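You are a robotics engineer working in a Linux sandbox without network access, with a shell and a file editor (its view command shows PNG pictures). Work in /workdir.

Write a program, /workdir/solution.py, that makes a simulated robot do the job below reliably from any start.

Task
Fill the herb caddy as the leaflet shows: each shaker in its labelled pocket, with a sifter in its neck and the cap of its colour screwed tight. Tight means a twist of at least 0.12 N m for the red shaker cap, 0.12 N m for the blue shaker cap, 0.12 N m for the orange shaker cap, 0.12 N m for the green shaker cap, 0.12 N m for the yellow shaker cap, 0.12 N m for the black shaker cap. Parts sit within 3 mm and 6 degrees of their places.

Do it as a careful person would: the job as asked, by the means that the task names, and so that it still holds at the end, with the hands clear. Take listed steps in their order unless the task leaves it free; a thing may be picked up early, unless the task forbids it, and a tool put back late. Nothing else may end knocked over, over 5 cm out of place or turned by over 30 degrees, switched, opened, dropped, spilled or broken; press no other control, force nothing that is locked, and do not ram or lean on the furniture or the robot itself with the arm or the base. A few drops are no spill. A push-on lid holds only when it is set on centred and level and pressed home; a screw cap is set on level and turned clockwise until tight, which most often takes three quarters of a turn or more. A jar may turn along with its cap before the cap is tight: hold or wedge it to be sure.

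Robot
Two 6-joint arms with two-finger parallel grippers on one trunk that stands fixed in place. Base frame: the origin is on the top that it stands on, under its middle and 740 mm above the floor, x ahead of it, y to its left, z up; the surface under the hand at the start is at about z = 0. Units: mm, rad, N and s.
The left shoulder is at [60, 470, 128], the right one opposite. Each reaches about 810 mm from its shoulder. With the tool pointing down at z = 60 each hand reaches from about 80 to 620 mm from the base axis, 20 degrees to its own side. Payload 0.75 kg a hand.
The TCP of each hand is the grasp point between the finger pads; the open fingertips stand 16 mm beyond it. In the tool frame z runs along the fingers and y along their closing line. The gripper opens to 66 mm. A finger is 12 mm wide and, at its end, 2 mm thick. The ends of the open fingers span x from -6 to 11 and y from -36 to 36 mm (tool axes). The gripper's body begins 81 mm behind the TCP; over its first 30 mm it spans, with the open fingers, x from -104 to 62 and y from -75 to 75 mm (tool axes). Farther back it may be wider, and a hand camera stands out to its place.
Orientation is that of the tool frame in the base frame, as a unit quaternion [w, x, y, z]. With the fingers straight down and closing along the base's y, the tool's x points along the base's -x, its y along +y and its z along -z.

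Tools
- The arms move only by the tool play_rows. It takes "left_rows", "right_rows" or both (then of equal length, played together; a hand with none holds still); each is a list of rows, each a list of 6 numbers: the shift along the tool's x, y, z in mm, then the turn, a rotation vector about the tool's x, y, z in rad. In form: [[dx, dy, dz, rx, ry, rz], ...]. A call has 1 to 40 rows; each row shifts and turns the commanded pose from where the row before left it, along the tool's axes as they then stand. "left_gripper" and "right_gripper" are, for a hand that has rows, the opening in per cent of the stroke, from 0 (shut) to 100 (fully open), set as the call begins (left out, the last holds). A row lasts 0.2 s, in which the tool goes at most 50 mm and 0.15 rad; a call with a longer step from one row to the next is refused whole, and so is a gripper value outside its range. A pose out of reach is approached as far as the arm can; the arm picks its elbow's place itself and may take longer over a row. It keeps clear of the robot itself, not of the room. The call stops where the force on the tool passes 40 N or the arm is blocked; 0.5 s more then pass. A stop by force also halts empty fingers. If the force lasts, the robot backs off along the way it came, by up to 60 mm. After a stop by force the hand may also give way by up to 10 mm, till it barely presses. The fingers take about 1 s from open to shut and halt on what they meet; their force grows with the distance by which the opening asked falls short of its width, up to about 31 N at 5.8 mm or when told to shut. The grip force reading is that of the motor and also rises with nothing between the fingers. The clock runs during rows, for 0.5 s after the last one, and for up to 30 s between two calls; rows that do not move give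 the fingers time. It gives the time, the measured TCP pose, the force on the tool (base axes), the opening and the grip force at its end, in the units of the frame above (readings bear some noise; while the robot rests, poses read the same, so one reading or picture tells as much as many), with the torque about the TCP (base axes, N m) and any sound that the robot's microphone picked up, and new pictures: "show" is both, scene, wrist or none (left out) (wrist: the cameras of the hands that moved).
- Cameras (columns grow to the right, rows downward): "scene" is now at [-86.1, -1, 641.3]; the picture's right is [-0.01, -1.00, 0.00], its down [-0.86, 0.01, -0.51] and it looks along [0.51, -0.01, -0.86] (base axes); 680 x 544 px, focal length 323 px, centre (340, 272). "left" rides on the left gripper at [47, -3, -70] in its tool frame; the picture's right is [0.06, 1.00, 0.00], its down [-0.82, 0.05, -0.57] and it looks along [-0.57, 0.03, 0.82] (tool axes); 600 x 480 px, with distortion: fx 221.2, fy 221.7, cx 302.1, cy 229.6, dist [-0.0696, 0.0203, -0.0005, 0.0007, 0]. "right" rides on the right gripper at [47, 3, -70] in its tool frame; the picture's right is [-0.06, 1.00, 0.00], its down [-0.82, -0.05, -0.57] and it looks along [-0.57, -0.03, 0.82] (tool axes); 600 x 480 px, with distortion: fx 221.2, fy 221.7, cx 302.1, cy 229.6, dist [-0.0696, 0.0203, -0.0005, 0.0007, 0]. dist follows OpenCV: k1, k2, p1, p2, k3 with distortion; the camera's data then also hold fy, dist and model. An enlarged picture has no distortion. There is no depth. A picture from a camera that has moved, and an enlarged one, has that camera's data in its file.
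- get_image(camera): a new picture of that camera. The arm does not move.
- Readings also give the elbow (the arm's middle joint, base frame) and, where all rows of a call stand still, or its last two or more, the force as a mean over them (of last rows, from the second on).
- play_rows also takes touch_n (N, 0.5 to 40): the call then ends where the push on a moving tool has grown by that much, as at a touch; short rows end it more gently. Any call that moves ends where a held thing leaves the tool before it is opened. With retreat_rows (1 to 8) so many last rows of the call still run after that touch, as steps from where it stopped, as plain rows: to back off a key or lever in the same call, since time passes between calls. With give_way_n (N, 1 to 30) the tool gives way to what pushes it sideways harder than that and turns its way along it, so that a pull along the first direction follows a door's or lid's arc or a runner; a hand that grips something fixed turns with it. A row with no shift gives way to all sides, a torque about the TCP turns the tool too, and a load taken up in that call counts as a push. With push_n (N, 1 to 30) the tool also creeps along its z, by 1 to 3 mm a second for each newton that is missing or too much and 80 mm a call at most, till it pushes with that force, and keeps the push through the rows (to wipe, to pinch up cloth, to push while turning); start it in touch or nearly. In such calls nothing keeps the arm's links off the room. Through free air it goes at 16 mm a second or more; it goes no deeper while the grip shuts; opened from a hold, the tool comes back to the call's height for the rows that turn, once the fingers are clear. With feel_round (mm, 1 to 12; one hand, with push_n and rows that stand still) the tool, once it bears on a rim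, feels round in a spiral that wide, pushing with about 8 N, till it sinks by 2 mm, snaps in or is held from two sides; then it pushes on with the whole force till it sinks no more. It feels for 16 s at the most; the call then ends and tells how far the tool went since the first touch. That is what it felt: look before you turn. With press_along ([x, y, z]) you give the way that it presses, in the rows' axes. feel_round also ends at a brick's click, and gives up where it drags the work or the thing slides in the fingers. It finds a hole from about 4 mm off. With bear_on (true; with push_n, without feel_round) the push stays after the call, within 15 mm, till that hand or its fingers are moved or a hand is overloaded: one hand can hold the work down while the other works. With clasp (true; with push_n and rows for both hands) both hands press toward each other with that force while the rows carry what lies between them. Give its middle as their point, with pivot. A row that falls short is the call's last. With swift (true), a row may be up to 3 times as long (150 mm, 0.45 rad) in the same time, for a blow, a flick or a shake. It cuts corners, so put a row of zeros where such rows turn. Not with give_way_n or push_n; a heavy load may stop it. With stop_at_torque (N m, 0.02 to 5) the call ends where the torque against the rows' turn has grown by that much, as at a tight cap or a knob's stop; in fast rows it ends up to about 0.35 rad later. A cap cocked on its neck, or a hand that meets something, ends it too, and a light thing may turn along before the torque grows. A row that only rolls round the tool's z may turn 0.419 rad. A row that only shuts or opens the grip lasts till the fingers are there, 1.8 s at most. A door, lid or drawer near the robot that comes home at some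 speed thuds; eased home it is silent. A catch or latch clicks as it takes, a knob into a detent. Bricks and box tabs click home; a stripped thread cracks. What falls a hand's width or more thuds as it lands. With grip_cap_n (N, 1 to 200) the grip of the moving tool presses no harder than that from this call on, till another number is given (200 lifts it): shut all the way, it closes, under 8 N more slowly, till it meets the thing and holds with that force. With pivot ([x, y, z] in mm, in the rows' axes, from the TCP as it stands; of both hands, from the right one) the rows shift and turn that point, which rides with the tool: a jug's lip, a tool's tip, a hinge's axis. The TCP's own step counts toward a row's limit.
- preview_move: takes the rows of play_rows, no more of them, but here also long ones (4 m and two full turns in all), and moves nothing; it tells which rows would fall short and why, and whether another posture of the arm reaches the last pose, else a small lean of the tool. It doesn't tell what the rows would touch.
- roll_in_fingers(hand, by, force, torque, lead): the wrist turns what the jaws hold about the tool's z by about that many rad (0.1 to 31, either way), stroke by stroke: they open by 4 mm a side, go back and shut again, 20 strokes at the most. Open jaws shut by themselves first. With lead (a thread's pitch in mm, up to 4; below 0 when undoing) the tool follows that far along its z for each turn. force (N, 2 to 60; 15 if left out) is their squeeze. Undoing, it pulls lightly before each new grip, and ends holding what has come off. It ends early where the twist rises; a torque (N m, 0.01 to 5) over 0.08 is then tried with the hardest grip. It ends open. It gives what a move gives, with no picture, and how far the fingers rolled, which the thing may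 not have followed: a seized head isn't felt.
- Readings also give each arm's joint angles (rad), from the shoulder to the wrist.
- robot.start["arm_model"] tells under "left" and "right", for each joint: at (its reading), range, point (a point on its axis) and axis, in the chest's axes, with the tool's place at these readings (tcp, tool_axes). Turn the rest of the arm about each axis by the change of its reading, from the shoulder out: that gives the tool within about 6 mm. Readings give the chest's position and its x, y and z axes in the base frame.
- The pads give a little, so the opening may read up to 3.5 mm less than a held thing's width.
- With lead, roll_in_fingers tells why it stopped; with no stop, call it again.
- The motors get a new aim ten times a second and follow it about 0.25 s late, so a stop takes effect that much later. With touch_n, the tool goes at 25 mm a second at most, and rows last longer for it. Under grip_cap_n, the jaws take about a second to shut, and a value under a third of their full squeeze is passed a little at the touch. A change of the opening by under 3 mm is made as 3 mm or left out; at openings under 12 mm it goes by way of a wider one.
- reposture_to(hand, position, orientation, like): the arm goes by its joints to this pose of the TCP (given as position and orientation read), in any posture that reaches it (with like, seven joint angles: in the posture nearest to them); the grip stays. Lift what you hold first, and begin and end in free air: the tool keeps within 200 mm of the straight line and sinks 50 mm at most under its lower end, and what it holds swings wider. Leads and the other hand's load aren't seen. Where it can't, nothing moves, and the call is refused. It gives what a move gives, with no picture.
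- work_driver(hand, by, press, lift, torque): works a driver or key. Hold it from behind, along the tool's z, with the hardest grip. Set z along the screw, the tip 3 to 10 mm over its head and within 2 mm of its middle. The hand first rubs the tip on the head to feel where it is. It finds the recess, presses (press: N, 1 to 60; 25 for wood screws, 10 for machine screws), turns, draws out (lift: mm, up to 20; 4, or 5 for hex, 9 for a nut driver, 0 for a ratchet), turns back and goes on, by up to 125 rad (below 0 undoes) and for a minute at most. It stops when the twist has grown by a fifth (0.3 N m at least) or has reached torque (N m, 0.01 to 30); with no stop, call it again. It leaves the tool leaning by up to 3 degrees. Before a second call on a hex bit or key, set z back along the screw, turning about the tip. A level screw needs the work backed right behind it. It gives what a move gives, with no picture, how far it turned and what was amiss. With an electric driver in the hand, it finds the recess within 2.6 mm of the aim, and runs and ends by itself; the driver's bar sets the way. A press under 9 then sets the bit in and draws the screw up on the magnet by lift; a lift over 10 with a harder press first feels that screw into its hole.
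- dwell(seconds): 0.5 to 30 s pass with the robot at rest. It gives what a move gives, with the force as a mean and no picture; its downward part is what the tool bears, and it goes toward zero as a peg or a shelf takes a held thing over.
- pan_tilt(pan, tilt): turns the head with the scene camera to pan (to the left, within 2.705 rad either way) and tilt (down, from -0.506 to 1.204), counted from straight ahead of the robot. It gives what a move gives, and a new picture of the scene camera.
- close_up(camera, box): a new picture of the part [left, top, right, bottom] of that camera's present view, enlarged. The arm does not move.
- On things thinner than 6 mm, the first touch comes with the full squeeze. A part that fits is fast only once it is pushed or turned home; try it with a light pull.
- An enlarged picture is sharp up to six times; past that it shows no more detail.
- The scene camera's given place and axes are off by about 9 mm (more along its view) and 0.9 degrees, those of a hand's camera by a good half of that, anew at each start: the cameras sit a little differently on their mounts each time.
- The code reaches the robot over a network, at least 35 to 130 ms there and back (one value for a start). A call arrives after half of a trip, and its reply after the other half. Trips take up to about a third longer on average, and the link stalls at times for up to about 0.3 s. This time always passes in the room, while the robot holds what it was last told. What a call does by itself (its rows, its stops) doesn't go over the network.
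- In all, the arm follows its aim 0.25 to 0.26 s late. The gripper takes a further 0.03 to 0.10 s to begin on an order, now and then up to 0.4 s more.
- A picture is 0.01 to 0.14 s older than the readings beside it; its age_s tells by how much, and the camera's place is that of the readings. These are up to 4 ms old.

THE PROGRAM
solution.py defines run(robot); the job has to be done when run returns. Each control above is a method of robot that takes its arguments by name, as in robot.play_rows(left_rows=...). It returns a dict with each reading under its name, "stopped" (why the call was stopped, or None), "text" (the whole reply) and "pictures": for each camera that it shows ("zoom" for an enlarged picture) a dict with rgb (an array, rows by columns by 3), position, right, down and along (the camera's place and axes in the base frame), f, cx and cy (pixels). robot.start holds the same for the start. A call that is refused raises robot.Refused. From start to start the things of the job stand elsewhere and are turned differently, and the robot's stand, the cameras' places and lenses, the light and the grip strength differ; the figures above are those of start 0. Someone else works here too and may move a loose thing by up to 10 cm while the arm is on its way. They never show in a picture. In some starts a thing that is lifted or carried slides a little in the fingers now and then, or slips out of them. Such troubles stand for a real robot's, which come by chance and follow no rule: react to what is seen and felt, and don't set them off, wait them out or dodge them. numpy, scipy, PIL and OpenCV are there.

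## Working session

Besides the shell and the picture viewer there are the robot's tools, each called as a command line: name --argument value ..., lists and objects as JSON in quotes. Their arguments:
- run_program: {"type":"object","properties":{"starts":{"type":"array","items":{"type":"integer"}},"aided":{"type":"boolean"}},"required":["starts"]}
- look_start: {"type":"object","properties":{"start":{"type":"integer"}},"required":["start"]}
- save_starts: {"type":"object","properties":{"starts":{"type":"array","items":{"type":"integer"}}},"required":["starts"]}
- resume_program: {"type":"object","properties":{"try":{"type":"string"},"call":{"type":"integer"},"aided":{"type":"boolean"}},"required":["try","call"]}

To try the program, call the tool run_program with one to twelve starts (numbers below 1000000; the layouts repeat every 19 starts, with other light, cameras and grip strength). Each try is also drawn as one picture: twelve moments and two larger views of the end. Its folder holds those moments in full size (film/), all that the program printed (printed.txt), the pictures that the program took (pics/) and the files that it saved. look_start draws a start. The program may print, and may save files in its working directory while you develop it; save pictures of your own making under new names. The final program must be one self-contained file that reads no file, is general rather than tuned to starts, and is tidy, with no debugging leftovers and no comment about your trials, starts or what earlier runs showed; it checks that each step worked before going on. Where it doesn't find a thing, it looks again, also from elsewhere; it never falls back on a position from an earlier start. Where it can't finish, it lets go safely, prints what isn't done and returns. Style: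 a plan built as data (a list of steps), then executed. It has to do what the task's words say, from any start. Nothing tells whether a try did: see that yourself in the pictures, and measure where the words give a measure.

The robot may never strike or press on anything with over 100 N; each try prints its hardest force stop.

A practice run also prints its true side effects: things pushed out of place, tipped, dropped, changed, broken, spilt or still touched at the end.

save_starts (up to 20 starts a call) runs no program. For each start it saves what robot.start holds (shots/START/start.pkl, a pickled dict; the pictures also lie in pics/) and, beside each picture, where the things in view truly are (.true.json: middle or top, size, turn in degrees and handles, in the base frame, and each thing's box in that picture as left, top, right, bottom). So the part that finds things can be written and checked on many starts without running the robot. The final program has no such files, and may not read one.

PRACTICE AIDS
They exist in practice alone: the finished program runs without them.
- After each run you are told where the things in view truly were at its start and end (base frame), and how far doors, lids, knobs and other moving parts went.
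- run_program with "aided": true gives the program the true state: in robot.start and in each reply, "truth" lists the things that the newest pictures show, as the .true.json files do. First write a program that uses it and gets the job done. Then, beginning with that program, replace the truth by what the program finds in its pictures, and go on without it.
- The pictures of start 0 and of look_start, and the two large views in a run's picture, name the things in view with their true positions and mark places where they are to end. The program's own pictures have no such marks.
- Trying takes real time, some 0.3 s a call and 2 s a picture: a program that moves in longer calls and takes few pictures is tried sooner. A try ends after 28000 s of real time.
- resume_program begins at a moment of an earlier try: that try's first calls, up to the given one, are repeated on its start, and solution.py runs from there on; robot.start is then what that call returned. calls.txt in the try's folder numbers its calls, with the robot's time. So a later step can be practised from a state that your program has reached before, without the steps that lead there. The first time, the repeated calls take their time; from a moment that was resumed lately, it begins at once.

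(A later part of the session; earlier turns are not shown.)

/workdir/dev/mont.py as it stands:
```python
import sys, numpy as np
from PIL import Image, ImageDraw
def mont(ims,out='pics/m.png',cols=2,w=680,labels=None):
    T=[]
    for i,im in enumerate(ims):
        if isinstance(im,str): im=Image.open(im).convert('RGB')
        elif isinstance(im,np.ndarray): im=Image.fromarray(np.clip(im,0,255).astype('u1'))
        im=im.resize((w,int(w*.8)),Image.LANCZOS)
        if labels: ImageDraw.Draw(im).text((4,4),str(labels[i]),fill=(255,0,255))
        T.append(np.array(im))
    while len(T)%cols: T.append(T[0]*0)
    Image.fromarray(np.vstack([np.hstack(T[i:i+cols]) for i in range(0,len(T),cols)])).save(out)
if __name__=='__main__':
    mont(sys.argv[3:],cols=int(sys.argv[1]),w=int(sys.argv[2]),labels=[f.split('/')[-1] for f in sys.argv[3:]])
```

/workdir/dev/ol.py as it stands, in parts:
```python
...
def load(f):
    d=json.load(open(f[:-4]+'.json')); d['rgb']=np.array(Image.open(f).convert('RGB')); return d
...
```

```bash
cd /workdir; for s in 0 4; do echo "=== $s"; grep -v "^      see\|check_caddy\|check_held" runs/026_start$s/out.txt | cut -c1-170 | sed -n '/STEP 15/,$p'; grep -E "^(stand|put|screw|find|cali)" runs/026_start$s/out.txt; done; ls runs/026_start0 | head -50
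```

```text
=== 0
STEP 15 screw the orange cap tight call 371 t 525.2 real 631
    pick ('left', 'cap', 'orange', '[353.6 228.9   1.9] y0.8 t0.5', 41.6) #371-381
    lower (np.True_, '[-0.   0.4  1.2  0.7  0.8]', 'r478') #386-396
    twist ('loose', '5.63') #396-401
    confirm [ 0.5 -1.3 67.1] y130.5 t1.6 #401-403
    twist ('TIGHT', '9.39') #408-424
    seek_caddy [324.8  28.7  -0. ] y19.7 t0.1 #425-427
screw the orange cap tight: the caddy was not where it had been
    confirm [-0.9 -0.6 64.5] y143.5 t2.2 #439-441
STEP 16 screw the red cap tight call 441 t 629.2 real 809
    pick ('left', 'cap', 'red', '[353.5 373.7   2. ] y-3.4 t0.1', 42.4) #441-448
    lower (np.True_, '[ 0.2 -0.   0.8  1.6 -1.8]', 'r459') #454-461
    twist ('loose', '5.65') #461-466
    confirm [ 0.6 -1.2 65.5] y104.9 t2.1 #466-468
    twist ('TIGHT', '9.47') #474-491
    confirm [ 0.8  1.1 66.6] y110.2 t2.1 #491-493
STEP 17 screw the green cap tight call 493 t 714.9 real 990
    pick ('right', 'cap', 'green', '[ 342.1 -177.5    3. ] y-1.0 t0.4', 42.6) #493-502
    lower (np.True_, '[ 0.4 -0.3  1.4 -1.9 -1.7]', 'r541') #507-512
    twist ('loose', '5.65') #512-517
    seek_caddy [324.5  28.6  -0.1] y19.6 t0.1 #518-520
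screw the green cap tight: the caddy was not where it had been
    confirm [ 0.7 -0.5 66.6] y179.3 t1.9 #532-534
    twist ('TIGHT', '9.32') #539-554
    confirm [ 0.8  0.4 65.4] y-170.6 t1.9 #554-556
STEP 18 screw the blue cap tight call 556 t 816.4 real 1175
    pick ('left', 'cap', 'blue', '[353.6 301.3   2. ] y1.3 t0.3', 42.8) #556-564
    lower (np.True_, '[ 0.2  0.7  1.1 -0.1 -0.1]', 'r554') #569-574
    twist ('loose', '5.64') #574-579
    confirm [ 0.8 -1.3 68.2] y106.4 t1.6 #579-581
    twist ('TIGHT', '9.36') #587-602
    confirm [-0.2  0.1 64.5] y106.7 t1.8 #602-604
STEP 19 screw the black cap tight call 604 t 889.5 real 1347
    pick ('right', 'cap', 'black', '[ 342.6 -321.7    3.2] y13.2 t0.6', 41.6) #604-614
    lower (np.True_, '[1.8 0.  2.1 0.6 1.4]', 'r530') #619-627
    twist ('loose', '5.64') #627-632
    confirm [ 0.5 -0.3 65.7] y-176.0 t0.7 #632-634
    twist ('TIGHT', '9.39') #640-657
    confirm [-4.3 -0.6 69.2] y178.6 t4.3 #657-659
STEP 20 screw the yellow cap tight call 659 t 974.4 real 1536
    pick ('right', 'cap', 'yellow', '[ 342.6 -249.7    2.3] y-3.6 t0.3', 42.2) #659-666
    lower (np.True_, '[ 0.4  0.5  1.2 -2.7 -1.8]', 'r478') #671-676
    twist ('loose', '5.66') #676-681
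    confirm [ 0.5  0.1 66.9] y154.8 t1.1 #681-683
    twist ('TIGHT', '9.47') #688-704
    confirm [-0.3 -0.4 63.6] y170.4 t1.4 #704-706
STEP 21 clear the hands call 706 t 1053.3 real 1724
DONE call 707 t 1058.2 real 1727
screw the orange cap tight: the caddy was not where it had been
screw the green cap tight: the caddy was not where it had been
=== 4
STEP 15 screw the orange cap tight call 397 t 560.9 real 646
    pick ('left', 'cap', 'orange', '[334.  251.9   2.2] y-2.0 t0.5', 42.4) #397-404
    set_down [164.6 -46.6   0. ] y-45.7 t0.0 #404-411
    pick ('right', 'cap', 'orange', '[164.6 -46.6   0. ] y-45.7 t0.0', 42.8) #411-420
    lower (np.True_, '[ 0.7  1.3  2.8  0.9 -2.2]', 'r516') #425-432
    twist ('loose', '5.64') #432-437
    confirm [-0.7 -0.6 66.1] y151.7 t2.4 #437-439
    twist ('TIGHT', '9.44') #444-462
    confirm [-0.2 -1.7 66.4] y149.7 t2.2 #462-464
STEP 16 screw the red cap tight call 464 t 673.4 real 850
    pick ('left', 'cap', 'red', '[319.  396.5   0.8] y-0.7 t0.4', 42.0) #464-473
    lower (np.True_, '[-0.4  0.3  1.   1.5 -1.6]', 'r556') #478-486
    twist ('loose', '5.63') #486-491
    confirm [ 0.4  0.5 67.3] y-132.9 t1.9 #491-493
    twist ('TIGHT', '9.47') #498-515
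    confirm [-2.  -1.  64.3] y-126.6 t3.1 #515-517
STEP 17 screw the green cap tight call 517 t 753.9 real 1023
    pick ('right', 'cap', 'green', '[ 339.2 -176.1    2.7] y0.9 t0.4', 42.8) #517-525
    set_down [165.3 -43.7   0. ] y61.4 t0.0 #525-532
    pick ('left', 'cap', 'green', '[165.3 -43.7   0. ] y61.4 t0.0', 42.8) #532-543
    lower (np.True_, '[-0.1  0.1  0.8  1.4  0.9]', 'r497') #548-552
    twist ('loose', '5.65') #552-557
    seek_caddy [338.7  19.4  -0.1] y-92.5 t0.1 #558-560
screw the green cap tight: the caddy was not where it had been
    confirm [-0.1 -0.7 65.6] y52.7 t1.4 #572-574
    twist ('TIGHT', '9.35') #580-595
    confirm [-1.4 -0.4 64.6] y60.7 t1.6 #595-597
STEP 18 screw the blue cap tight call 597 t 881.4 real 1238
    pick ('left', 'cap', 'blue', '[326.5 324.2   1.5] y3.9 t0.4', 41.6) #597-605
    set_down [169.8   3.9   0. ] y-71.0 t0.0 #605-612
    pick ('right', 'cap', 'blue', '[169.8   3.9   0. ] y-71.0 t0.0', 41.6) #612-621
    lower (np.False_, '[0.6 1.3 5.7 2.4 2.4]', 'r474') #626-632
    lower (np.True_, '[-1.6 -1.5 -1.6  0.2 -0.2]', 'r474') #640-647
    twist ('loose', '5.61') #647-652
    confirm [-0.3 -0.4 66.2] y-115.5 t1.6 #652-654
    twist ('TIGHT', '9.35') #659-674
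    confirm [ 0.5 -0.4 63.7] y-114.4 t2.1 #674-676
STEP 19 screw the black cap tight call 676 t 1018.3 real 1509
    pick ('right', 'cap', 'black', '[ 338.6 -320.7    2.8] y-8.3 t0.6', 42.4) #676-684
    lower (np.True_, '[ 0.5  1.9  1.9 -0.7 -1.1]', 'r541') #690-699
    twist ('loose', '5.64') #699-704
    confirm [-1.5 -0.2 67. ] y-80.3 t1.5 #704-706
    twist ('TIGHT', '9.35') #711-729
    confirm [ 0.1 -0.6 64. ] y-72.7 t2.2 #729-731
STEP 20 screw the yellow cap tight call 731 t 1105.2 real 1705
    pick ('right', 'cap', 'yellow', '[ 339.3 -248.7    1.8] y-0.6 t0.4', 42.4) #731-739
    set_down [170.1   5.8   0. ] y82.5 t0.0 #739-746
    pick ('left', 'cap', 'yellow', '[170.1   5.8   0. ] y82.5 t0.0', 41.6) #746-755
    lower (np.True_, '[-0.8  1.3  1.   0.8  0.2]', 'r444') #761-766
    twist ('loose', '5.65') #766-771
    confirm [ 0.3  0.  66.9] y29.6 t1.5 #771-773
    twist ('TIGHT', '9.39') #778-792
    confirm [-1.9 -0.6 65.1] y35.1 t2.8 #792-794
STEP 21 clear the hands call 794 t 1217.0 real 1914
DONE call 795 t 1221.7 real 1917
stand the red shaker in its pocket: the left arm was stopped: stopped in row 5 (left hand): the held thing left the tool; the commanded pose is now the measured one
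screw the green cap tight: the caddy was not where it had been
calls.txt
film
film.png
fit_0044_shaker.pkl
fit_0105_shaker.pkl
fit_0137_shaker.pkl
fit_0273_shaker.pkl
fit_0287_shaker.pkl
fit_0360_shaker.pkl
fit_0567_shaker.pkl
fit_0659_cap.pkl
fit_0669_shaker.pkl
joints.pkl
moves.txt
out.txt
pics
printed.txt
solution.py
state_01.pkl
state_02.pkl
state_03.pkl
state_04.pkl
state_05.pkl
state_06.pkl
state_07.pkl
state_08.pkl
state_09.pkl
state_10.pkl
state_11.pkl
state_12.pkl
state_13.pkl
state_14.pkl
state_15.pkl
state_16.pkl
state_17.pkl
state_18.pkl
state_19.pkl
state_20.pkl
state_21.pkl
state_end.pkl
```

```bash
cd /workdir && for s in 3 12; do echo "=== $s"; cut -c1-170 runs/026_start$s/out.txt | sed -n '/STEP 7/,$p' | head -50; done; echo === 9;  cut -c1-170 runs/026_start9/out.txt | sed -n '/STEP 15/,$p'
```

```text
=== 3
STEP 7 stand the black shaker in its pocket call 140 t 231.2 real 215
      see shaker black w20 [-1.7 -0.9  0.3  0.1  0.   0.9] s0.77 n86 #143
      see shaker black w8 [-0.1 -0.1  0.5  0.2  0.  -1.2] s0.86 n95 #145
    pick ('right', 'shaker', 'black', '[ 450.4 -365.8    2.6] y2.3 t0.1', 41.2) #140-148
    !! 149 stopped in row 11 (right hand): the held thing left the tool; the commanded pose is now the measured one []
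stand the black shaker in its pocket: the right arm was stopped: stopped in row 11 (right hand): the held thing left the tool; the commanded pose is now the measured one
    search  #164-185
stand the black shaker in its pocket: no shaker is to be found
    search  #200-221
stand the black shaker in its pocket: no shaker is to be found
    search  #236-257
stand the black shaker in its pocket: no shaker is to be found
    search  #272-293
stand the black shaker in its pocket: no shaker is to be found
FAILED stand the black shaker in its pocket
=== 12
STEP 7 stand the black shaker in its pocket call 225 t 355.4 real 373
    search  #230-251
stand the black shaker in its pocket: no shaker is to be found
    search  #266-287
stand the black shaker in its pocket: no shaker is to be found
    search  #302-323
stand the black shaker in its pocket: no shaker is to be found
    search  #338-359
stand the black shaker in its pocket: no shaker is to be found
    search  #374-395
stand the black shaker in its pocket: no shaker is to be found
FAILED stand the black shaker in its pocket
=== 9
STEP 15 screw the orange cap tight call 374 t 543.1 real 610
      see cap orange w20 [-4.1  0.6 -0.8  1.   0.6 -4.3] s0.86 n82 #376
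      see cap orange w8 [-1.  -0.9  1.3 -1.9 -1.  -0. ] s0.83 n81 #378
    pick ('left', 'cap', 'orange', '[340.5 244.8   1.2] y1.3 t0.3', 42.9) #374-381
    check_caddy [ 0.6 -1.6  0.7 -0.1] #382-383
      see shaker orange w2 [-0.1  0.6 -0.1 -0.1 -0.  -0.4] s0.76 n54 #384
      see cap orange w8 [ 0.6  0.5  2.   2.5 -2.3  6.6] s0.95 n73 #385
    check_held [ 1.2  0.1 18.7] y-36.4 t3.4 #384-385
      see cap orange w8 [ 0.   0.  -0.8 -2.9  0.4  1.1] s0.71 n56 #391
    check_held [ 1.2  0.1 19.5] y-37.4 t6.3 #390-391
    lower (np.True_, '[-0.4 -0.   1.4 -1.5  3.9]', 'r540') #386-391
    twist ('loose', '5.65') #391-396
    check_caddy [-0.5  1.  -0.6 -0.5] #396-397
      see cap orange w10 [ 0.7 -0.5 -1.3  0.9  1.   1.8] s0.98 n101 #398
    confirm [-0.3 -0.3 66.7] y-50.5 t1.3 #396-398
      see cap orange w8 [ 0.  -0.1  0.   1.   0.4 -5.4] s0.96 n99 #401
    twist ('TIGHT', '9.40') #404-419
    check_caddy [ 0.1 -0.4  0.6  0.1] #419-420
      see cap orange w10 [ 1.   0.4 -3.4  2.1 -1.8  6.8] s0.90 n94 #421
    confirm [-0.6 -1.2 64.6] y-45.6 t2.8 #419-421
STEP 16 screw the red cap tight call 421 t 615.6 real 768
      see cap red w20 [-7.   0.3  0.3 -1.  -1.2 -0.5] s0.96 n86 #423
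      see cap red w8 [-0.1 -0.8 -1.1 -0.2  0.9 -0.2] s0.83 n85 #425
    pick ('left', 'cap', 'red', '[341.3 389.4   1.3] y1.6 t0.4', 43.0) #421-429
      see cap red w8 [-0.1  0.6 -1.   0.   0.9 -2.3] s0.88 n70 #432
    check_held [ 0.6 -0.1 23. ] y-57.4 t1.3 #431-432
    set_down [131.1 -92.5   0. ] y-32.4 t0.0 #429-437
      see cap red w20 [ 1.1  2.5  1.3  2.9 -3.2  5.1] s1.00 n66 #440
      see cap red w8 [-0.7 -0.2 -0.3 -3.1  4.8  3.6] s0.83 n78 #442
    pick ('right', 'cap', 'red', '[131.1 -92.5   0. ] y-32.4 t0.0', 41.9) #437-445
    check_caddy [-0.2  1.1 -0.3 -0. ] #447-448
      see shaker red w2 [-0.4  0.2  0.3 -0.  -0.1 -0.3] s0.75 n65 #449
      see cap red w8 [0.5 1.6 1.  4.3 0.1 4.4] s0.81 n60 #450
    check_held [ 2.   0.9 18.6] y-142.8 t4.3 #449-450
      see cap red w8 [ 0.4  0.9  1.   1.4 -0.2  7.5] s0.86 n63 #456
    check_held [ 2.8  0.5 17.6] y-150.3 t5.2 #455-456
    lower (np.True_, '[ 2.   2.2  2.7  1.5 -0.4]', 'r491') #451-456
    twist ('loose', '5.66') #456-461
    check_caddy [-0.5 -1.3  0.3 -0.6] #461-462
      see cap red w10 NONE #463
screw the red cap tight: the cap is not where it was
    check_caddy [-0.3 -0.2 -0.3  0. ] #475-476
      see cap red w10 NONE #477
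screw the red cap tight: the cap is not where it was
    check_caddy [ 0.2  0.2  0.  -0. ] #489-490
      see cap red w10 NONE #491
screw the red cap tight: the cap is not where it was
    check_caddy [-0.3  0.  -0.   0. ] #503-504
      see cap red w10 NONE #505
screw the red cap tight: the cap is not where it was
    check_caddy [ 0.2 -0.1 -0.  -0. ] #517-518
      see cap red w10 NONE #519
screw the red cap tight: the cap is not where it was
FAILED screw the red cap tight
```

View /workdir/runs/026_start0/film.png

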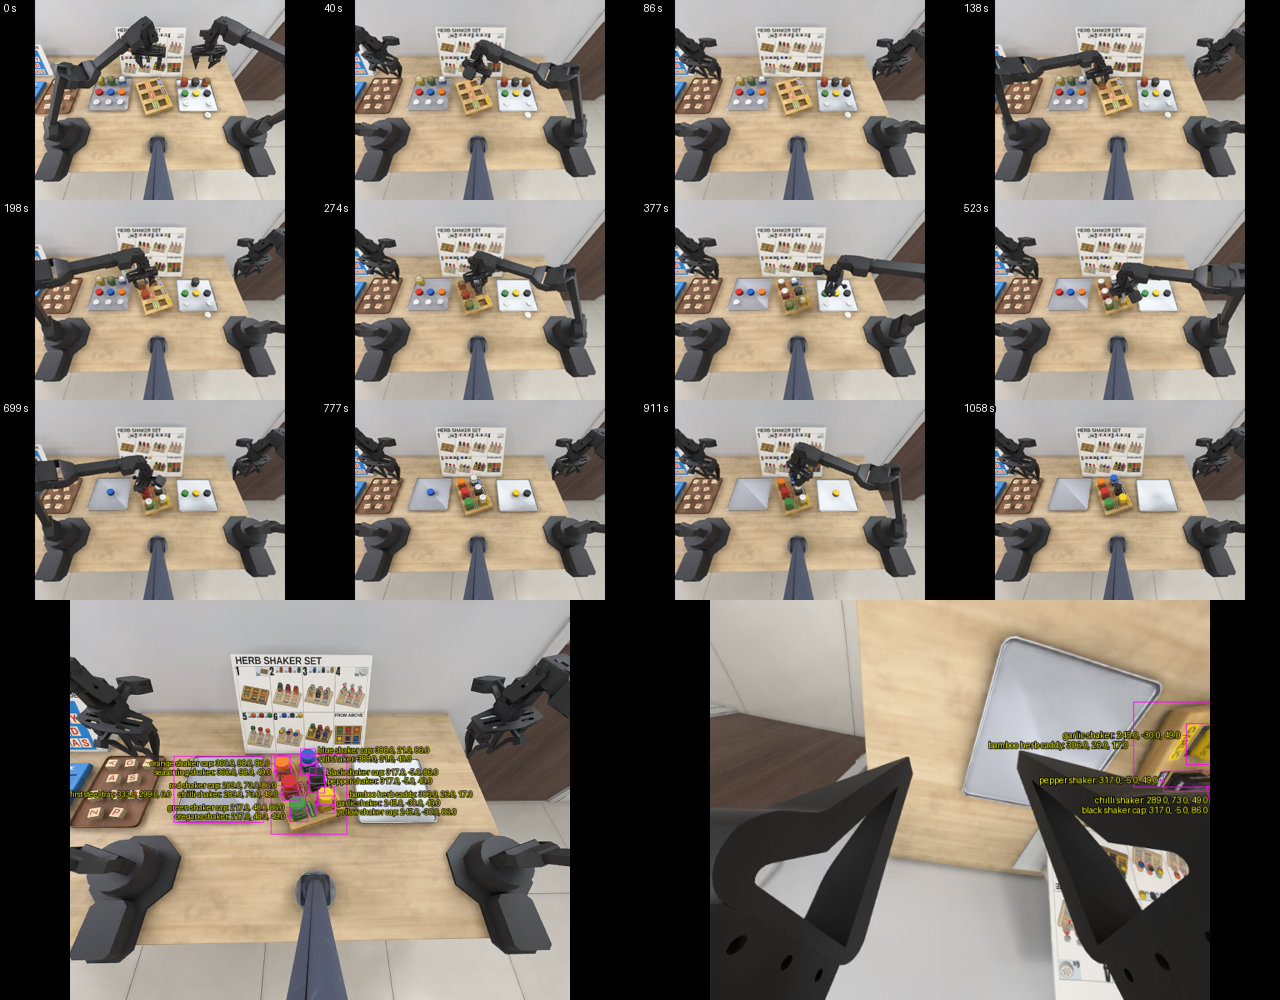

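```bash
cd /workdir && awk '$1>=449 && $1<=463' runs/026_start9/moves.txt | cut -c1-260; ls runs/026_start9/pics | sed -n '1,400p' | grep png | tail -62 | head -20; cat runs/026_start0/printed.txt | tail
```

```text
451 680.0 play right 16 {} [308.7, -46.3, 136.3] q7 -2.801 F [-2.8, -4.5, -1.4] Mz 0.01 op 41.9 25.3  
452 681.4 play right 4 {} [306.4, -45.2, 118.4] q7 -2.817 F [-5.7, -9.4, -2.5] Mz -0.01 op 41.9 25.9  
453 682.4 play right 2 {} [307.1, -45.8, 118.6] q7 -2.81 F [-0.6, -1.6, -0.4] Mz 0.0 op 41.9 25.4  
454 683.4 play right 2 {} [308.1, -45.5, 107.7] q7 -2.815 F [-3.9, -8.0, 0.1] Mz -0.01 op 41.9 25.7  
455 684.7 play right 4 {} [310.7, -45.2, 102.6] q7 -2.82 F [5.2, 7.4, 5.1] Mz 0.01 op 41.8 25.8  
457 697.2 play right 39 {'stop_at_torque': 0.1} [309.4, -44.6, 101.0] q7 0.972 F [-0.3, -1.6, -3.2] Mz 0.0 op 41.7 25.6  
458 701.8 play right 20 {'stop_at_torque': 0.1} [311.3, -45.1, 101.2] q7 2.848 F [5.1, 6.5, -0.4] Mz 0.05 op 41.7 25.4  
459 702.8 play right 2 {} [311.5, -45.0, 103.3] q7 2.847 F [0.5, 0.6, -0.4] Mz 0.02 op 41.7 25.6  
460 703.7 play right 1 {'right_gripper': 82.87878787878788} [312.1, -44.8, 103.3] q7 2.847 F [-2.6, -4.8, -2.6] Mz 0.0 op 54.6 0.1  
461 704.9 play right 3 {} [312.4, -45.1, 131.5] q7 2.848 F [0.2, 1.0, -4.3] Mz -0.01 op 54.7 0.1  
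366_left.png
369_zoom.png
375_left.png
376_zoom.png
377_zoom.png
382_zoom.png
386_left.png
387_zoom.png
390_left.png
392_zoom.png
402_left.png
403_zoom.png
404_zoom.png
409_zoom.png
413_left.png
414_zoom.png
417_left.png
419_zoom.png
424_left.png
425_zoom.png
```

```bash
cd /workdir && ls runs/026_start9/pics | grep png | tail -42 | tr '\n' ' '; P=runs/026_start9/pics; python3 dev/mont.py 3 600 $P/442_zoom.png $P/448_right.png $P/449_zoom.png $P/450_zoom.png $P/456_zoom.png $P/462_right.png $P/463_zoom.png 2>&1 | tail -1
```

```text
426_zoom.png 432_zoom.png 439_left.png 440_zoom.png 443_zoom.png 463_left.png 464_zoom.png 466_left.png 468_zoom.png 475_zoom.png 484_right.png 486_zoom.png 493_right.png 494_zoom.png 495_zoom.png 501_zoom.png 507_right.png 508_zoom.png 517_scene.png 518_zoom.png 519_zoom.png 520_zoom.png 522_right.png 523_zoom.png 531_scene.png 532_zoom.png 533_zoom.png 534_zoom.png 536_right.png 537_zoom.png 545_scene.png 546_zoom.png 547_zoom.png 548_zoom.png 550_right.png 551_zoom.png 559_scene.png 560_zoom.png 561_zoom.png 562_zoom.png 564_right.png 565_zoom.png FileNotFoundError: [Errno 2] No such file or directory: 'runs/026_start9/pics/442_zoom.png'
```

```bash
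cd /workdir && P=runs/026_start9/pics; python3 dev/mont.py 3 600 $P/486_zoom.png $P/493_right.png $P/494_zoom.png $P/495_zoom.png $P/501_zoom.png $P/507_right.png $P/508_zoom.png $P/518_zoom.png $P/523_zoom.png
```

```text
(no output)
```

View /workdir/pics/m.png

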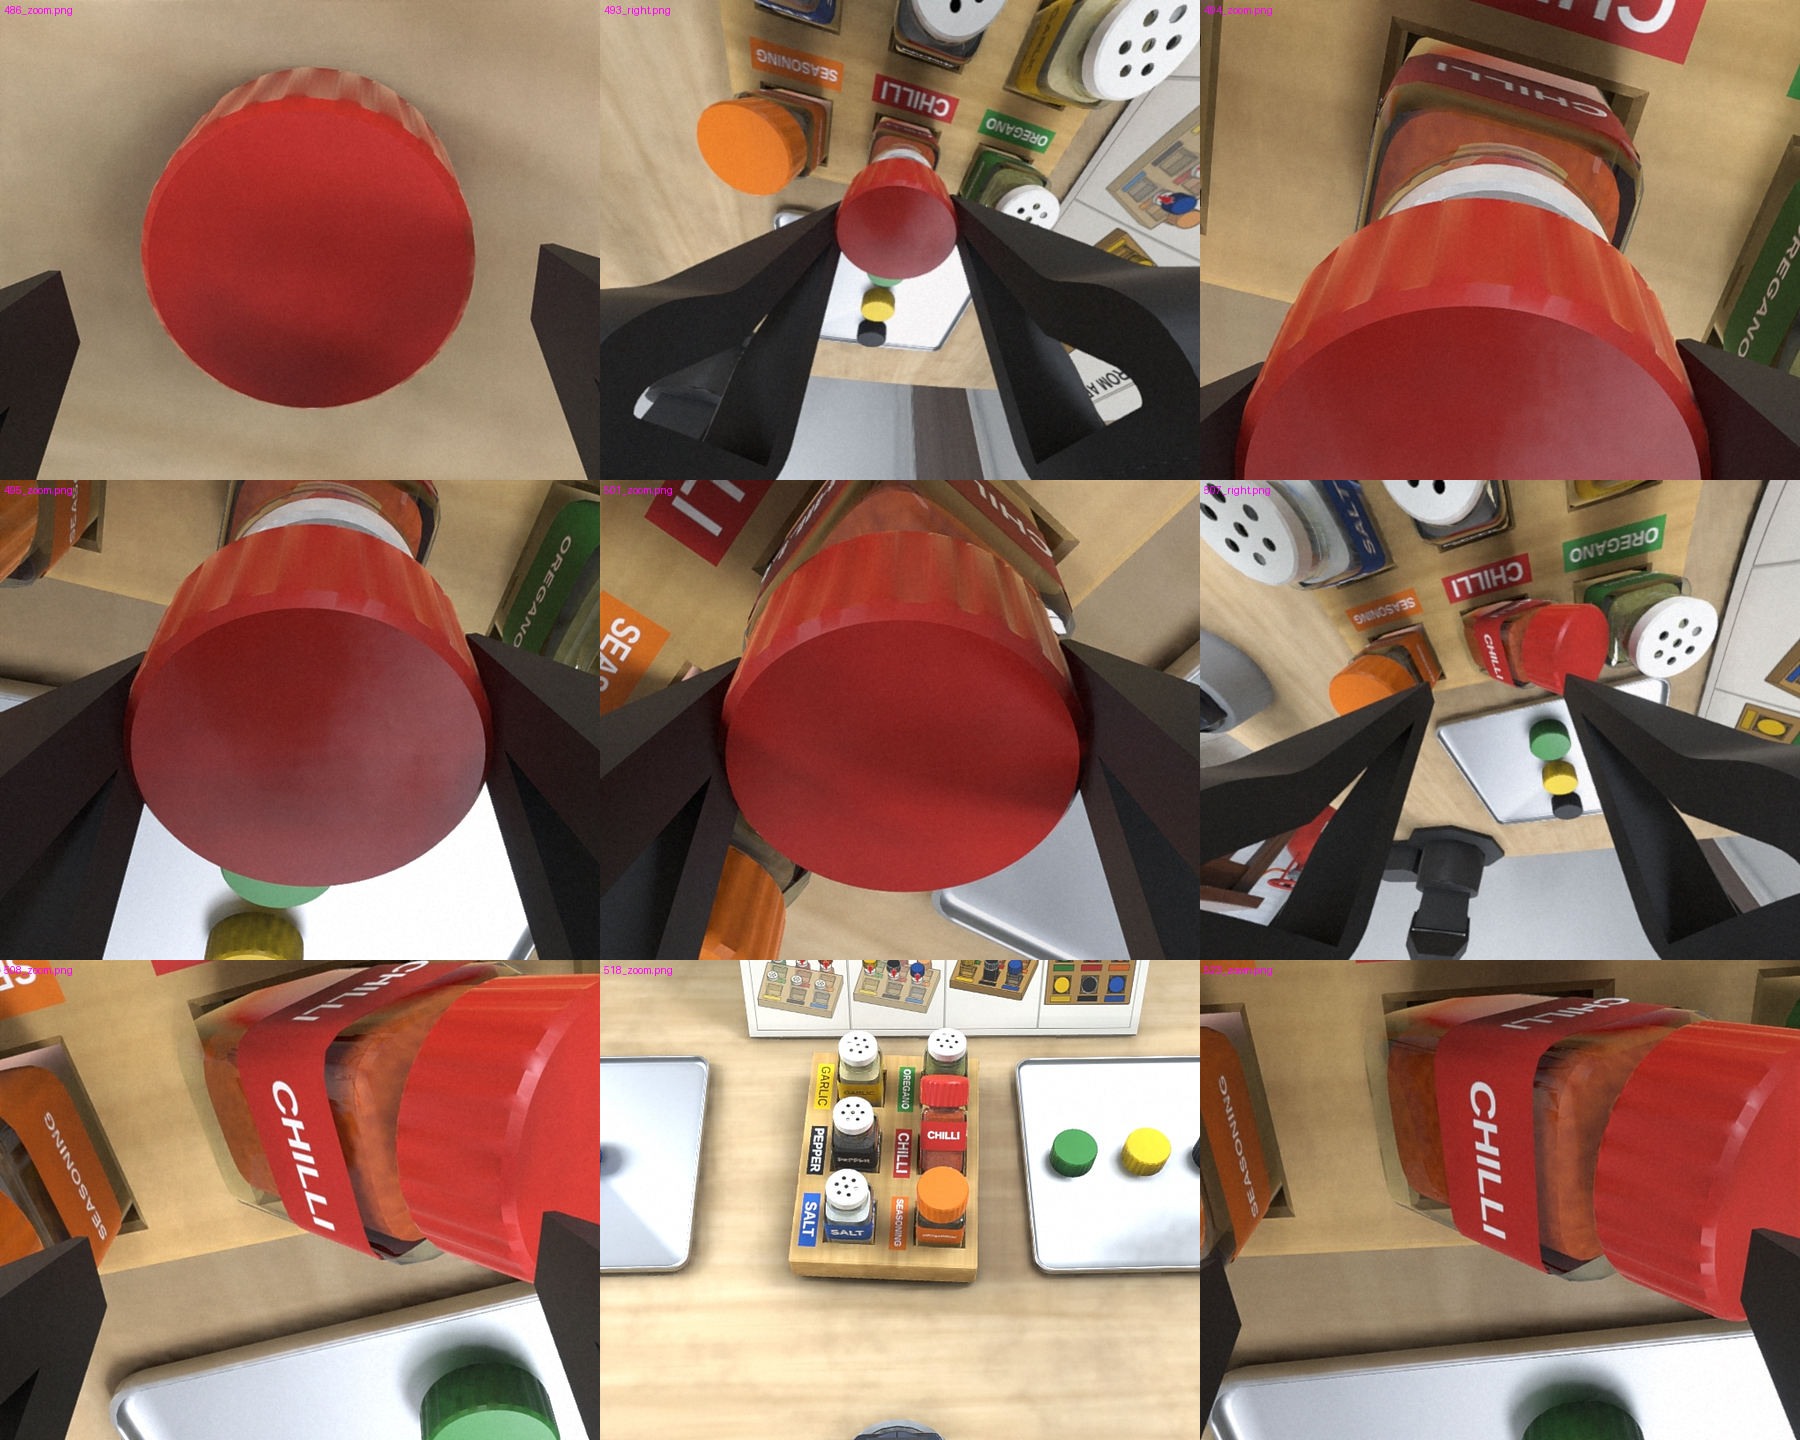

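```bash
cd /workdir && cut -c1-170 runs/026_start12/out.txt | sed -n '1,/STEP 7/p' | grep -v "^      see" ; grep -n "stopped" runs/026_start12/moves.txt | cut -c1-250; awk '$1>=143 && $1<=152' runs/026_start3/moves.txt | cut -c1-250
```

```text
STEP 0 find the caddy and its parts call 0 t 0 real 0
  caddy [327.1 -14.4   0. ] y27.5 t0.0 loose 17
STEP 1 calibrate the right arm call 8 t 7.8 real 18
STEP 2 calibrate the left arm call 24 t 42.8 real 42
STEP 3 stand the orange shaker in its pocket call 41 t 78.6 real 67
    best_slide (array([-27., -30.,   0.]), np.float64(589.1790186786619), np.float64(548.8889942672196)) #41-41
    check_caddy [ 0.1 -0.2 -0.   0. ] #43-44
    check_caddy [0.3 0.1 0.2 0. ] #45-46
    check_caddy [ 1.4  1.1 -0.5  0.2] #53-54
    pick ('right', 'shaker', 'orange', '[ 436.6 -378.1    1.4] y6.1 t0.2', 41.3) #54-61
    check_held [ 3.3  0.8 58.7] y90.5 t0.1 #63-64
    set_down [162.  60.   0.] y-0.1 t0.0 #61-69
    pick ('left', 'shaker', 'orange', '[162.  60.   0.] y-0.1 t0.0', 41.3) #69-77
    check_caddy [-0.3  0.2  0.3 -0.1] #78-79
    check_held [ 2.7  0.7 59.6] y-90.4 t0.4 #79-80
    lower (np.False_, '[ 1.3 -2.  17.6 -1.8  0.5]', 'r523') #80-85
    check_caddy [ 0.3 -0.2  0.1 -0. ] #88-89
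    check_held [ 2.6  1.1 59.4] y-90.2 t0.7 #89-90
    lower (np.True_, '[-0.2 -0.6  0.   0.2  0. ]', 'r523') #90-93
    check_caddy [ 0. -0. -0.  0.] #96-97
    confirm [ 0.4 -1.1 -0.4] y89.9 t0.1 #96-98
STEP 4 stand the red shaker in its pocket call 98 t 171.3 real 152
    !! 105 stopped in row 2 (right hand): the force on the tool passed its limit at 40 N (the readings are from after the stop); the commanded pose is now the measured on
    !! 107 stopped in row 2 (right hand): the force on the tool passed its limit at 40 N (the readings are from after the stop); the commanded pose is now the measured on
    !! 110 stopped in row 2 (right hand): the force on the tool passed its limit at 40 N (the readings are from after the stop); the commanded pose is now the measured on
    !! 112 stopped in row 2 (right hand): the force on the tool passed its limit at 42 N (the readings are from after the stop); the commanded pose is now the measured on
    !! 114 stopped in row 2 (right hand): the force on the tool passed its limit at 42 N (the readings are from after the stop); the commanded pose is now the measured on
    !! 116 stopped in row 2 (right hand): the force on the tool passed its limit at 40 N (the readings are from after the stop); the commanded pose is now the measured on
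stand the red shaker in its pocket: the fingers did not close on the shaker
    pick ('right', 'shaker', 'red', '[ 439.6 -233.6    4. ] y79.2 t0.1', 41.3) #130-139
    check_caddy [0.2 0.2 0.1 0.1] #141-142
    check_held [ 3.7  1.2 56.9] y89.5 t0.6 #142-143
    lower (np.True_, '[-0.   0.4 -1.2  0.1  0. ]', 'r527') #143-150
    check_caddy [-0.2 -0.   0.  -0. ] #153-154
    confirm [ 0.8  0.  -1.1] y-89.9 t0.1 #153-155
STEP 5 stand the green shaker in its pocket call 155 t 252.9 real 246
    pick ('left', 'shaker', 'green', '[442.4 267.8   0.8] y3.1 t0.1', 41.3) #155-163
    check_caddy [ 0.1 -0.3 -0.2 -0. ] #164-165
    check_held [ 2.3  0.3 59.2] y-89.1 t0.1 #165-166
    lower (np.True_, '[-0.4 -0.8 -1.2 -0.2 -0.1]', 'r530') #166-172
    check_caddy [-0.   0.1  0.3 -0. ] #175-176
    confirm [-0.5 -0.1 -1.3] y-88.7 t0.1 #175-177
STEP 6 stand the blue shaker in its pocket call 177 t 284.6 real 285
    pick ('left', 'shaker', 'blue', '[440.  195.3   3. ] y8.4 t0.3', 41.3) #177-185
    check_held [ 3.   0.6 57.6] y-179.6 t0.2 #186-187
    set_down [160.7  59.8   0. ] y90.2 t0.0 #185-192
    pick ('right', 'shaker', 'blue', '[160.7  59.8   0. ] y90.2 t0.0', 41.3) #192-201
    check_caddy [-0.  -0.1 -0.1  0. ] #202-203
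    check_held [ 3.5  1.  56.2] y0.4 t0.4 #203-204
    lower (np.False_, '[ 1.7  1.  18.4  1.2  0.1]', 'r553') #204-209
    check_caddy [-0.2  0.3 -0.  -0. ] #212-213
    check_held [ 3.6  1.2 55.9] y0.0 t0.6 #213-214
    lower (np.True_, '[ 1.  -0.4 -0.7  0.1  0.1]', 'r553') #214-220
    check_caddy [0.2 0.  0.  0. ] #223-224
    confirm [ 0.2  0.1 -1.1] y-90.6 t0.1 #223-225
STEP 7 stand the black shaker in its pocket call 225 t 355.4 real 373
84:105 187.0 play right 2 {} [455.3, -217.7, 94.7] q7 -2.443 F [-2.9, -1.3, 2.0] Mz -0.05 op 60.2 0.0 stopped in row 2 (right hand): the force on the tool passed its limit at 40 N (the readings are from after the stop); the commanded pose is now the 
86:107 189.0 play right 2 {} [454.6, -218.9, 94.8] q7 -2.443 F [-2.8, -1.4, 2.2] Mz 0.0 op 60.2 0.1 stopped in row 2 (right hand): the force on the tool passed its limit at 40 N (the readings are from after the stop); the commanded pose is now the me
89:110 191.6 play right 2 {} [454.8, -219.4, 94.7] q7 -2.443 F [-1.8, -0.7, 0.8] Mz 0.0 op 60.2 0.0 stopped in row 2 (right hand): the force on the tool passed its limit at 40 N (the readings are from after the stop); the commanded pose is now the me
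91:112 193.5 play right 2 {} [455.2, -218.8, 94.7] q7 -2.442 F [-1.4, -0.1, 3.3] Mz 0.0 op 60.0 0.0 stopped in row 2 (right hand): the force on the tool passed its limit at 42 N (the readings are from after the stop); the commanded pose is now the me
93:114 195.5 play right 2 {} [454.9, -219.3, 94.7] q7 -2.442 F [-1.2, -0.2, 2.5] Mz 0.01 op 60.0 0.0 stopped in row 2 (right hand): the force on the tool passed its limit at 42 N (the readings are from after the stop); the commanded pose is now the m
95:116 197.5 play right 2 {} [455.1, -218.6, 94.7] q7 -2.44 F [-1.8, -0.7, 2.5] Mz -0.01 op 60.0 0.0 stopped in row 2 (right hand): the force on the tool passed its limit at 40 N (the readings are from after the stop); the commanded pose is now the m
144 243.3 play right 2 {'right_gripper': 90.9090909090909} [454.3, -351.8, 104.1] q7 -1.34 F [0.0, 0.6, 3.1] Mz -0.03 op 60.4 0.1  
146 245.3 play right 6 {} [453.1, -351.9, 63.5] q7 -1.328 F [-0.1, 0.1, 2.9] Mz 0.01 op 60.4 0.1  
147 246.9 play right 1 {'right_gripper': 0.0} [453.0, -352.3, 63.3] q7 -1.325 F [-2.5, 0.6, 4.2] Mz -0.03 op 41.2 33.1  
148 248.1 play right 3 {} [452.3, -352.4, 77.1] q7 -1.323 F [1.3, -0.4, -5.7] Mz -0.02 op 41.2 32.7  
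149 251.3 play right 32 {} [446.9, -240.1, 137.0] q7 -0.972 F [2.6, 1.9, 1.5] Mz -0.02 op 0.0 26.3 stopped in row 11 (right hand): the held thing left the tool; the commanded pose is now the measured one 
150 252.1 repo right 0 {} [446.5, -239.8, 137.0] q7 -0.972 F [-3.2, -1.6, -2.7] Mz 0.02 op 0.0 26.3  
151 253.1 play right 1 {'right_gripper': 19.696969696969695} [447.0, -239.4, 137.2] q7 -0.972 F [4.3, 2.6, 0.6] Mz 0.01 op 12.8 0.0  
152 254.0 play right 2 {} [447.0, -239.4, 137.3] q7 -0.972 F [3.8, 2.7, 0.4] Mz 0.04 op 12.8 0.2  
```

View /workdir/runs/026_start12/film.png

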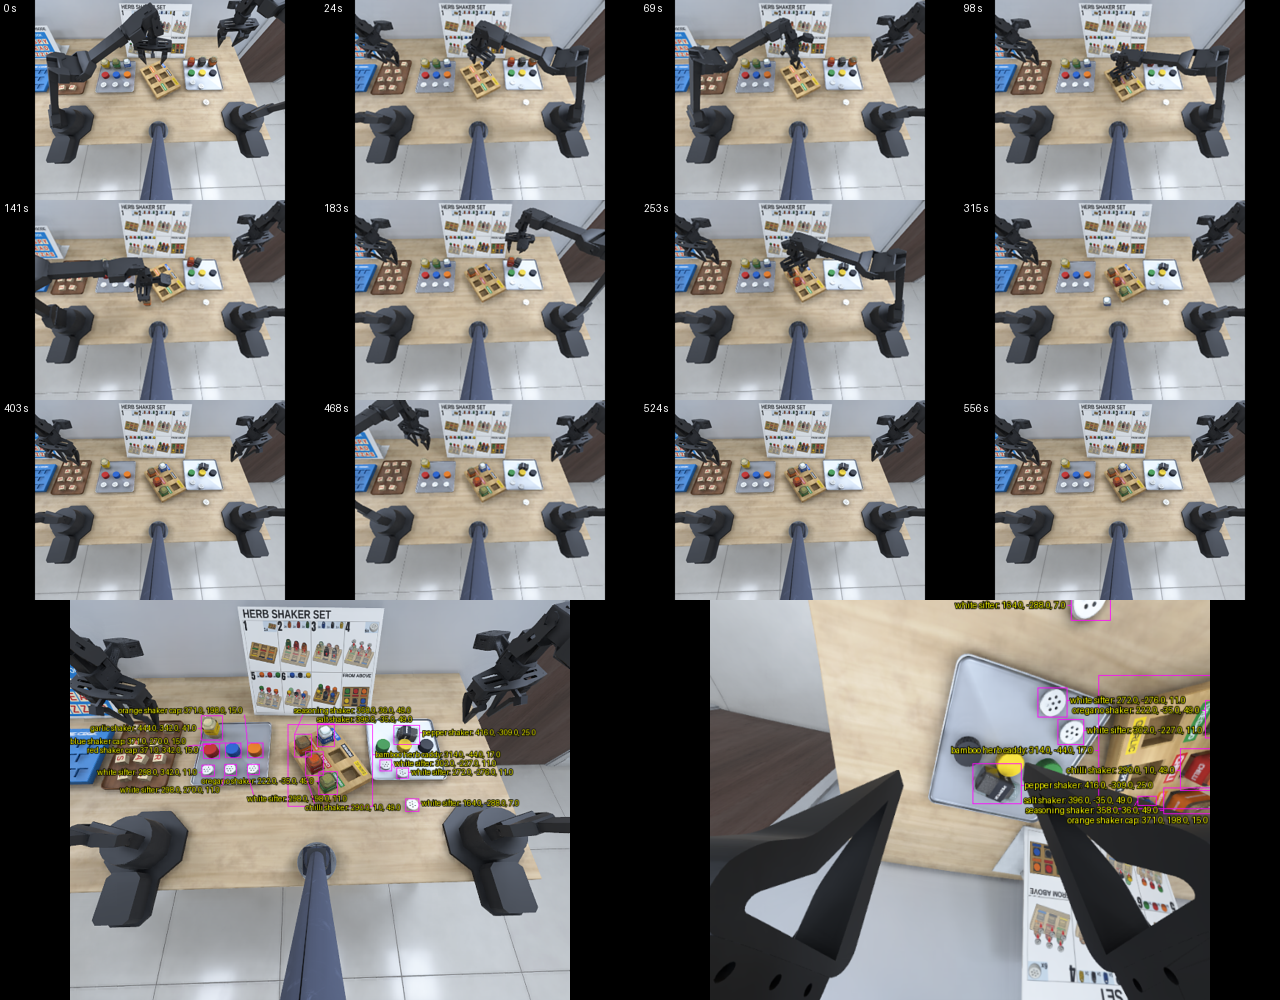

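```bash
cd /workdir && python3 - <<'E'
import pickle,numpy as np
np.set_printoptions(precision=1,suppress=True)
d=pickle.load(open('runs/026_start12/state_01.pkl','rb'))
for k,c,T in d['loose']: print(k,c,T[:3,3])
E
cut -c1-170 runs/026_start12/out.txt | sed -n '/STEP 4/,/STEP 5/p' | grep see;  awk '$1>=58 && $1<=64 || $1>=98 && $1<=108 || $1>=116 && $1<=122' runs/026_start12/moves.txt | cut -c1-150; ls runs/026_start12/pics | grep png | head -50 | tr '\n' ' '
```

```text
sifter None [295.6 340.8   2.8]
sifter None [294.  196.5   2.9]
sifter None [ 153.4 -288.1    1.4]
sifter None [294.9 268.7   2.6]
sifter None [ 264.4 -278.5    1.4]
sifter None [ 295.5 -229.5    0.9]
shaker green [442.1 267.7   1.2]
shaker red [ 440.1 -233.2    2.9]
shaker orange [ 436.6 -378.1    1.4]
shaker yellow [443.  340.2   1.1]
shaker blue [440.  195.2   3.1]
cap green [ 368.1 -231.4    2.5]
cap red [370.2 341.3   1.2]
cap orange [368.7 196.2   1.4]
cap yellow [ 365.9 -303.8    2. ]
cap black [ 363.4 -375.5    3.1]
cap blue [370.1 269.1   0.5]
      see shaker red w20 [ 0.6  2.3  1.3 -0.   0.  -1.1] s0.66 n75 #101
      see shaker red w8 [-0.1  0.1 -0.6 -0.   0.1  0.6] s0.86 n96 #103
      see shaker red w20 [ 0.5 -0.   0.3  0.1  0.1  0.7] s0.78 n88 #132
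      see shaker red w8 [ 0.3 -0.1 -0.8  0.   0.   0. ] s0.86 n96 #134
      see shaker red w8 [-1.   0.9 -0.6  0.2  0.4  0.2] s0.77 n61 #143
      see shaker red w10 [ 0.7  0.4 -1.1  0.1 -0.1 -0.1] s0.87 n97 #155
59 113.1 play right 6 {} [444.9, -371.4, 63.6] q7 -1.422 F [2.0, 0.2, 3.2] Mz 0.0 op 60.2 0.0  
60 114.8 play right 1 {'right_gripper': 0.0} [444.8, -371.7, 63.4] q7 -1.424 F [-2.6, -1.6, 5.5] Mz 0.01 op 41.3 32.2  
61 116.0 play right 3 {} [443.4, -370.8, 77.3] q7 -1.426 F [1.2, -0.2, -6.9] Mz -0.05 op 41.3 31.5  
62 124.6 play right 40 {} [168.3, 57.6, 85.9] q7 -0.194 F [-3.0, -13.3, -2.5] Mz -0.03 op 41.3 31.3  
63 125.6 play right 2 {} [168.5, 57.3, 77.4] q7 -0.194 F [1.2, 5.1, 1.6] Mz -0.06 op 41.3 31.8  
99 176.8 play left 23 {} [303.7, 402.3, 226.1] q7 0.042 F [4.5, -2.2, 1.9] Mz 0.02 op 54.2 0.2  
100 182.8 play right 27 {'right_gripper': 90.9090909090909} [447.1, -232.7, 132.7] q7 -2.447 F [-7.3, -5.4, -2.9] Mz -0.01 op 60.2 0.1  
102 184.0 play right 2 {'right_gripper': 90.9090909090909} [449.6, -229.6, 103.4] q7 -2.428 F [1.6, 0.4, 2.9] Mz 0.01 op 60.2 0.0  
104 186.0 play right 6 {} [455.7, -217.6, 94.1] q7 -2.442 F [7.6, 8.5, 34.0] Mz 0.05 op 59.5 0.1  
105 187.0 play right 2 {} [455.3, -217.7, 94.7] q7 -2.443 F [-2.9, -1.3, 2.0] Mz -0.05 op 60.2 0.0 stopped in row 2 (right hand): the force on the too
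106 187.8 repo right 0 {} [455.5, -217.4, 94.8] q7 -2.443 F [6.2, 4.2, 6.0] Mz -0.01 op 60.0 0.1  
107 189.0 play right 2 {} [454.6, -218.9, 94.8] q7 -2.443 F [-2.8, -1.4, 2.2] Mz 0.0 op 60.2 0.1 stopped in row 2 (right hand): the force on the tool 
108 189.8 repo right 0 {} [454.6, -218.9, 94.9] q7 -2.443 F [2.6, 1.8, 3.7] Mz -0.02 op 60.2 0.1  
116 197.5 play right 2 {} [455.1, -218.6, 94.7] q7 -2.44 F [-1.8, -0.7, 2.5] Mz -0.01 op 60.0 0.0 stopped in row 2 (right hand): the force on the tool
117 198.3 repo right 0 {} [454.6, -218.9, 94.6] q7 -2.44 F [-1.3, -1.5, 4.7] Mz 0.04 op 60.0 0.0  
118 199.3 play right 2 {} [453.7, -222.1, 94.0] q7 -2.436 F [-5.6, 0.1, 36.3] Mz 0.04 op 59.5 0.0  
119 201.0 play right 1 {'right_gripper': 0.0} [451.8, -225.4, 81.7] q7 -2.412 F [-3.8, -0.9, 28.2] Mz -0.13 op 36.5 30.6  
120 201.9 play right 2 {} [451.7, -225.6, 82.3] q7 -2.409 F [3.1, 2.8, 12.2] Mz 0.03 op 35.5 26.9  
121 202.9 play right 1 {'right_gripper': 73.48484848484848} [451.5, -225.9, 82.4] q7 -2.407 F [6.2, 4.4, 11.4] Mz -0.03 op 48.5 0.0  
122 204.3 play right 4 {} [447.5, -229.7, 119.6] q7 -2.403 F [0.7, 0.2, -4.2] Mz 0.02 op 48.5 0.0  
000_left.png 000_right.png 000_scene.png 006_scene.png 007_zoom.png 008_zoom.png 009_zoom.png 012_right.png 014_right.png 017_right.png 019_right.png 022_right.png 024_right.png 027_right.png 029_right.png 033_left.png 036_left.png 038_left.png 041_left.png 044_left.png 046_left.png 049_left.png 051_left.png 055_right.png 058_right.png 068_right.png 071_right.png 073_zoom.png 081_zoom.png 091_left.png 093_zoom.png 099_left.png 100_zoom.png 110_left.png 111_zoom.png 119_left.png 120_zoom.png 124_right.png 126_zoom.png 152_scene.png 153_zoom.png 154_zoom.png 155_zoom.png 157_right.png 160_zoom.png 169_right.png 170_zoom.png 181_right.png 183_zoom.png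 186_left.png 
```

```bash
cd /workdir && python3 - <<'E'
import pickle,numpy as np
np.set_printoptions(precision=3,suppress=True,linewidth=200)
f=open('runs/026_start12/joints.pkl','rb'); L=[]
while True:
    try: L.append(pickle.load(f))
    except EOFError: break
for d in L:
    if 100<=d['n']<=105 or 131<=d['n']<=137: print(d['n'],'aim',d['aim'],'j',d['joints'],'lag',d['lag'],d['T'][:3,3])
E
P=runs/026_start12/pics; python3 dev/mont.py 3 600 $P/007_zoom.png $P/009_zoom.png $P/124_right.png $P/126_zoom.png $P/155_zoom.png $P/157_right.png
```

```text
100 aim [ 0.54   0.37   1.36   0.033  1.427 -2.451] j [ 0.536  0.372  1.379  0.033  1.419 -2.447] lag [-0.001  0.007 -0.01   0.001  0.002 -0.001] [ 446.978 -232.194  132.396]
102 aim [ 0.545  0.399  1.427  0.027  1.338 -2.423] j [ 0.539  0.41   1.417  0.03   1.347 -2.428] lag [-0.     0.007 -0.011  0.     0.003 -0.002] [ 449.992 -229.586  103.711]
104 aim [ 0.544  0.441  1.501  0.03   1.222 -2.437] j [ 0.557  0.403  1.463  0.026  1.225 -2.442] lag [ 0.001  0.005 -0.007 -0.     0.001 -0.001] [ 455.963 -217.276   93.804]
105 aim [ 0.539  0.443  1.51   0.027  1.226 -2.427] j [ 0.56   0.398  1.47   0.021  1.22  -2.443] lag [-0.003  0.01  -0.002  0.001  0.001  0.001] [ 454.987 -217.342   94.099]
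131 aim [ 0.536  0.376  1.379  0.028  1.423 -2.388] j [ 0.534  0.384  1.389  0.028  1.419 -2.386] lag [-0.005  0.016  0.005  0.     0.     0.005] [ 445.751 -235.123  124.065]
133 aim [ 0.533  0.398  1.452  0.036  1.331 -2.404] j [ 0.534  0.403  1.45   0.035  1.335 -2.4  ] lag [-0.004  0.012  0.003  0.001  0.     0.004] [ 445.005 -234.091   97.547]
135 aim [ 0.533  0.44   1.521  0.031  1.215 -2.407] j [ 0.534  0.45   1.513  0.035  1.225 -2.41 ] lag [-0.003  0.01   0.001  0.     0.     0.002] [ 445.78  -233.889   58.04 ]
136 aim [ 0.532  0.413  1.514  0.04   1.214 -2.407] j [ 0.534  0.449  1.513  0.035  1.22  -2.405] lag [-0.002  0.007  0.001 -0.    -0.002  0.003] [ 446.705 -233.355   58.449]
137 aim [ 0.532  0.41   1.514  0.041  1.218 -2.411] j [ 0.534  0.443  1.513  0.035  1.22  -2.405] lag [-0.002  0.005  0.001  0.001 -0.002  0.002] [ 447.056 -233.147   61.17 ]
```

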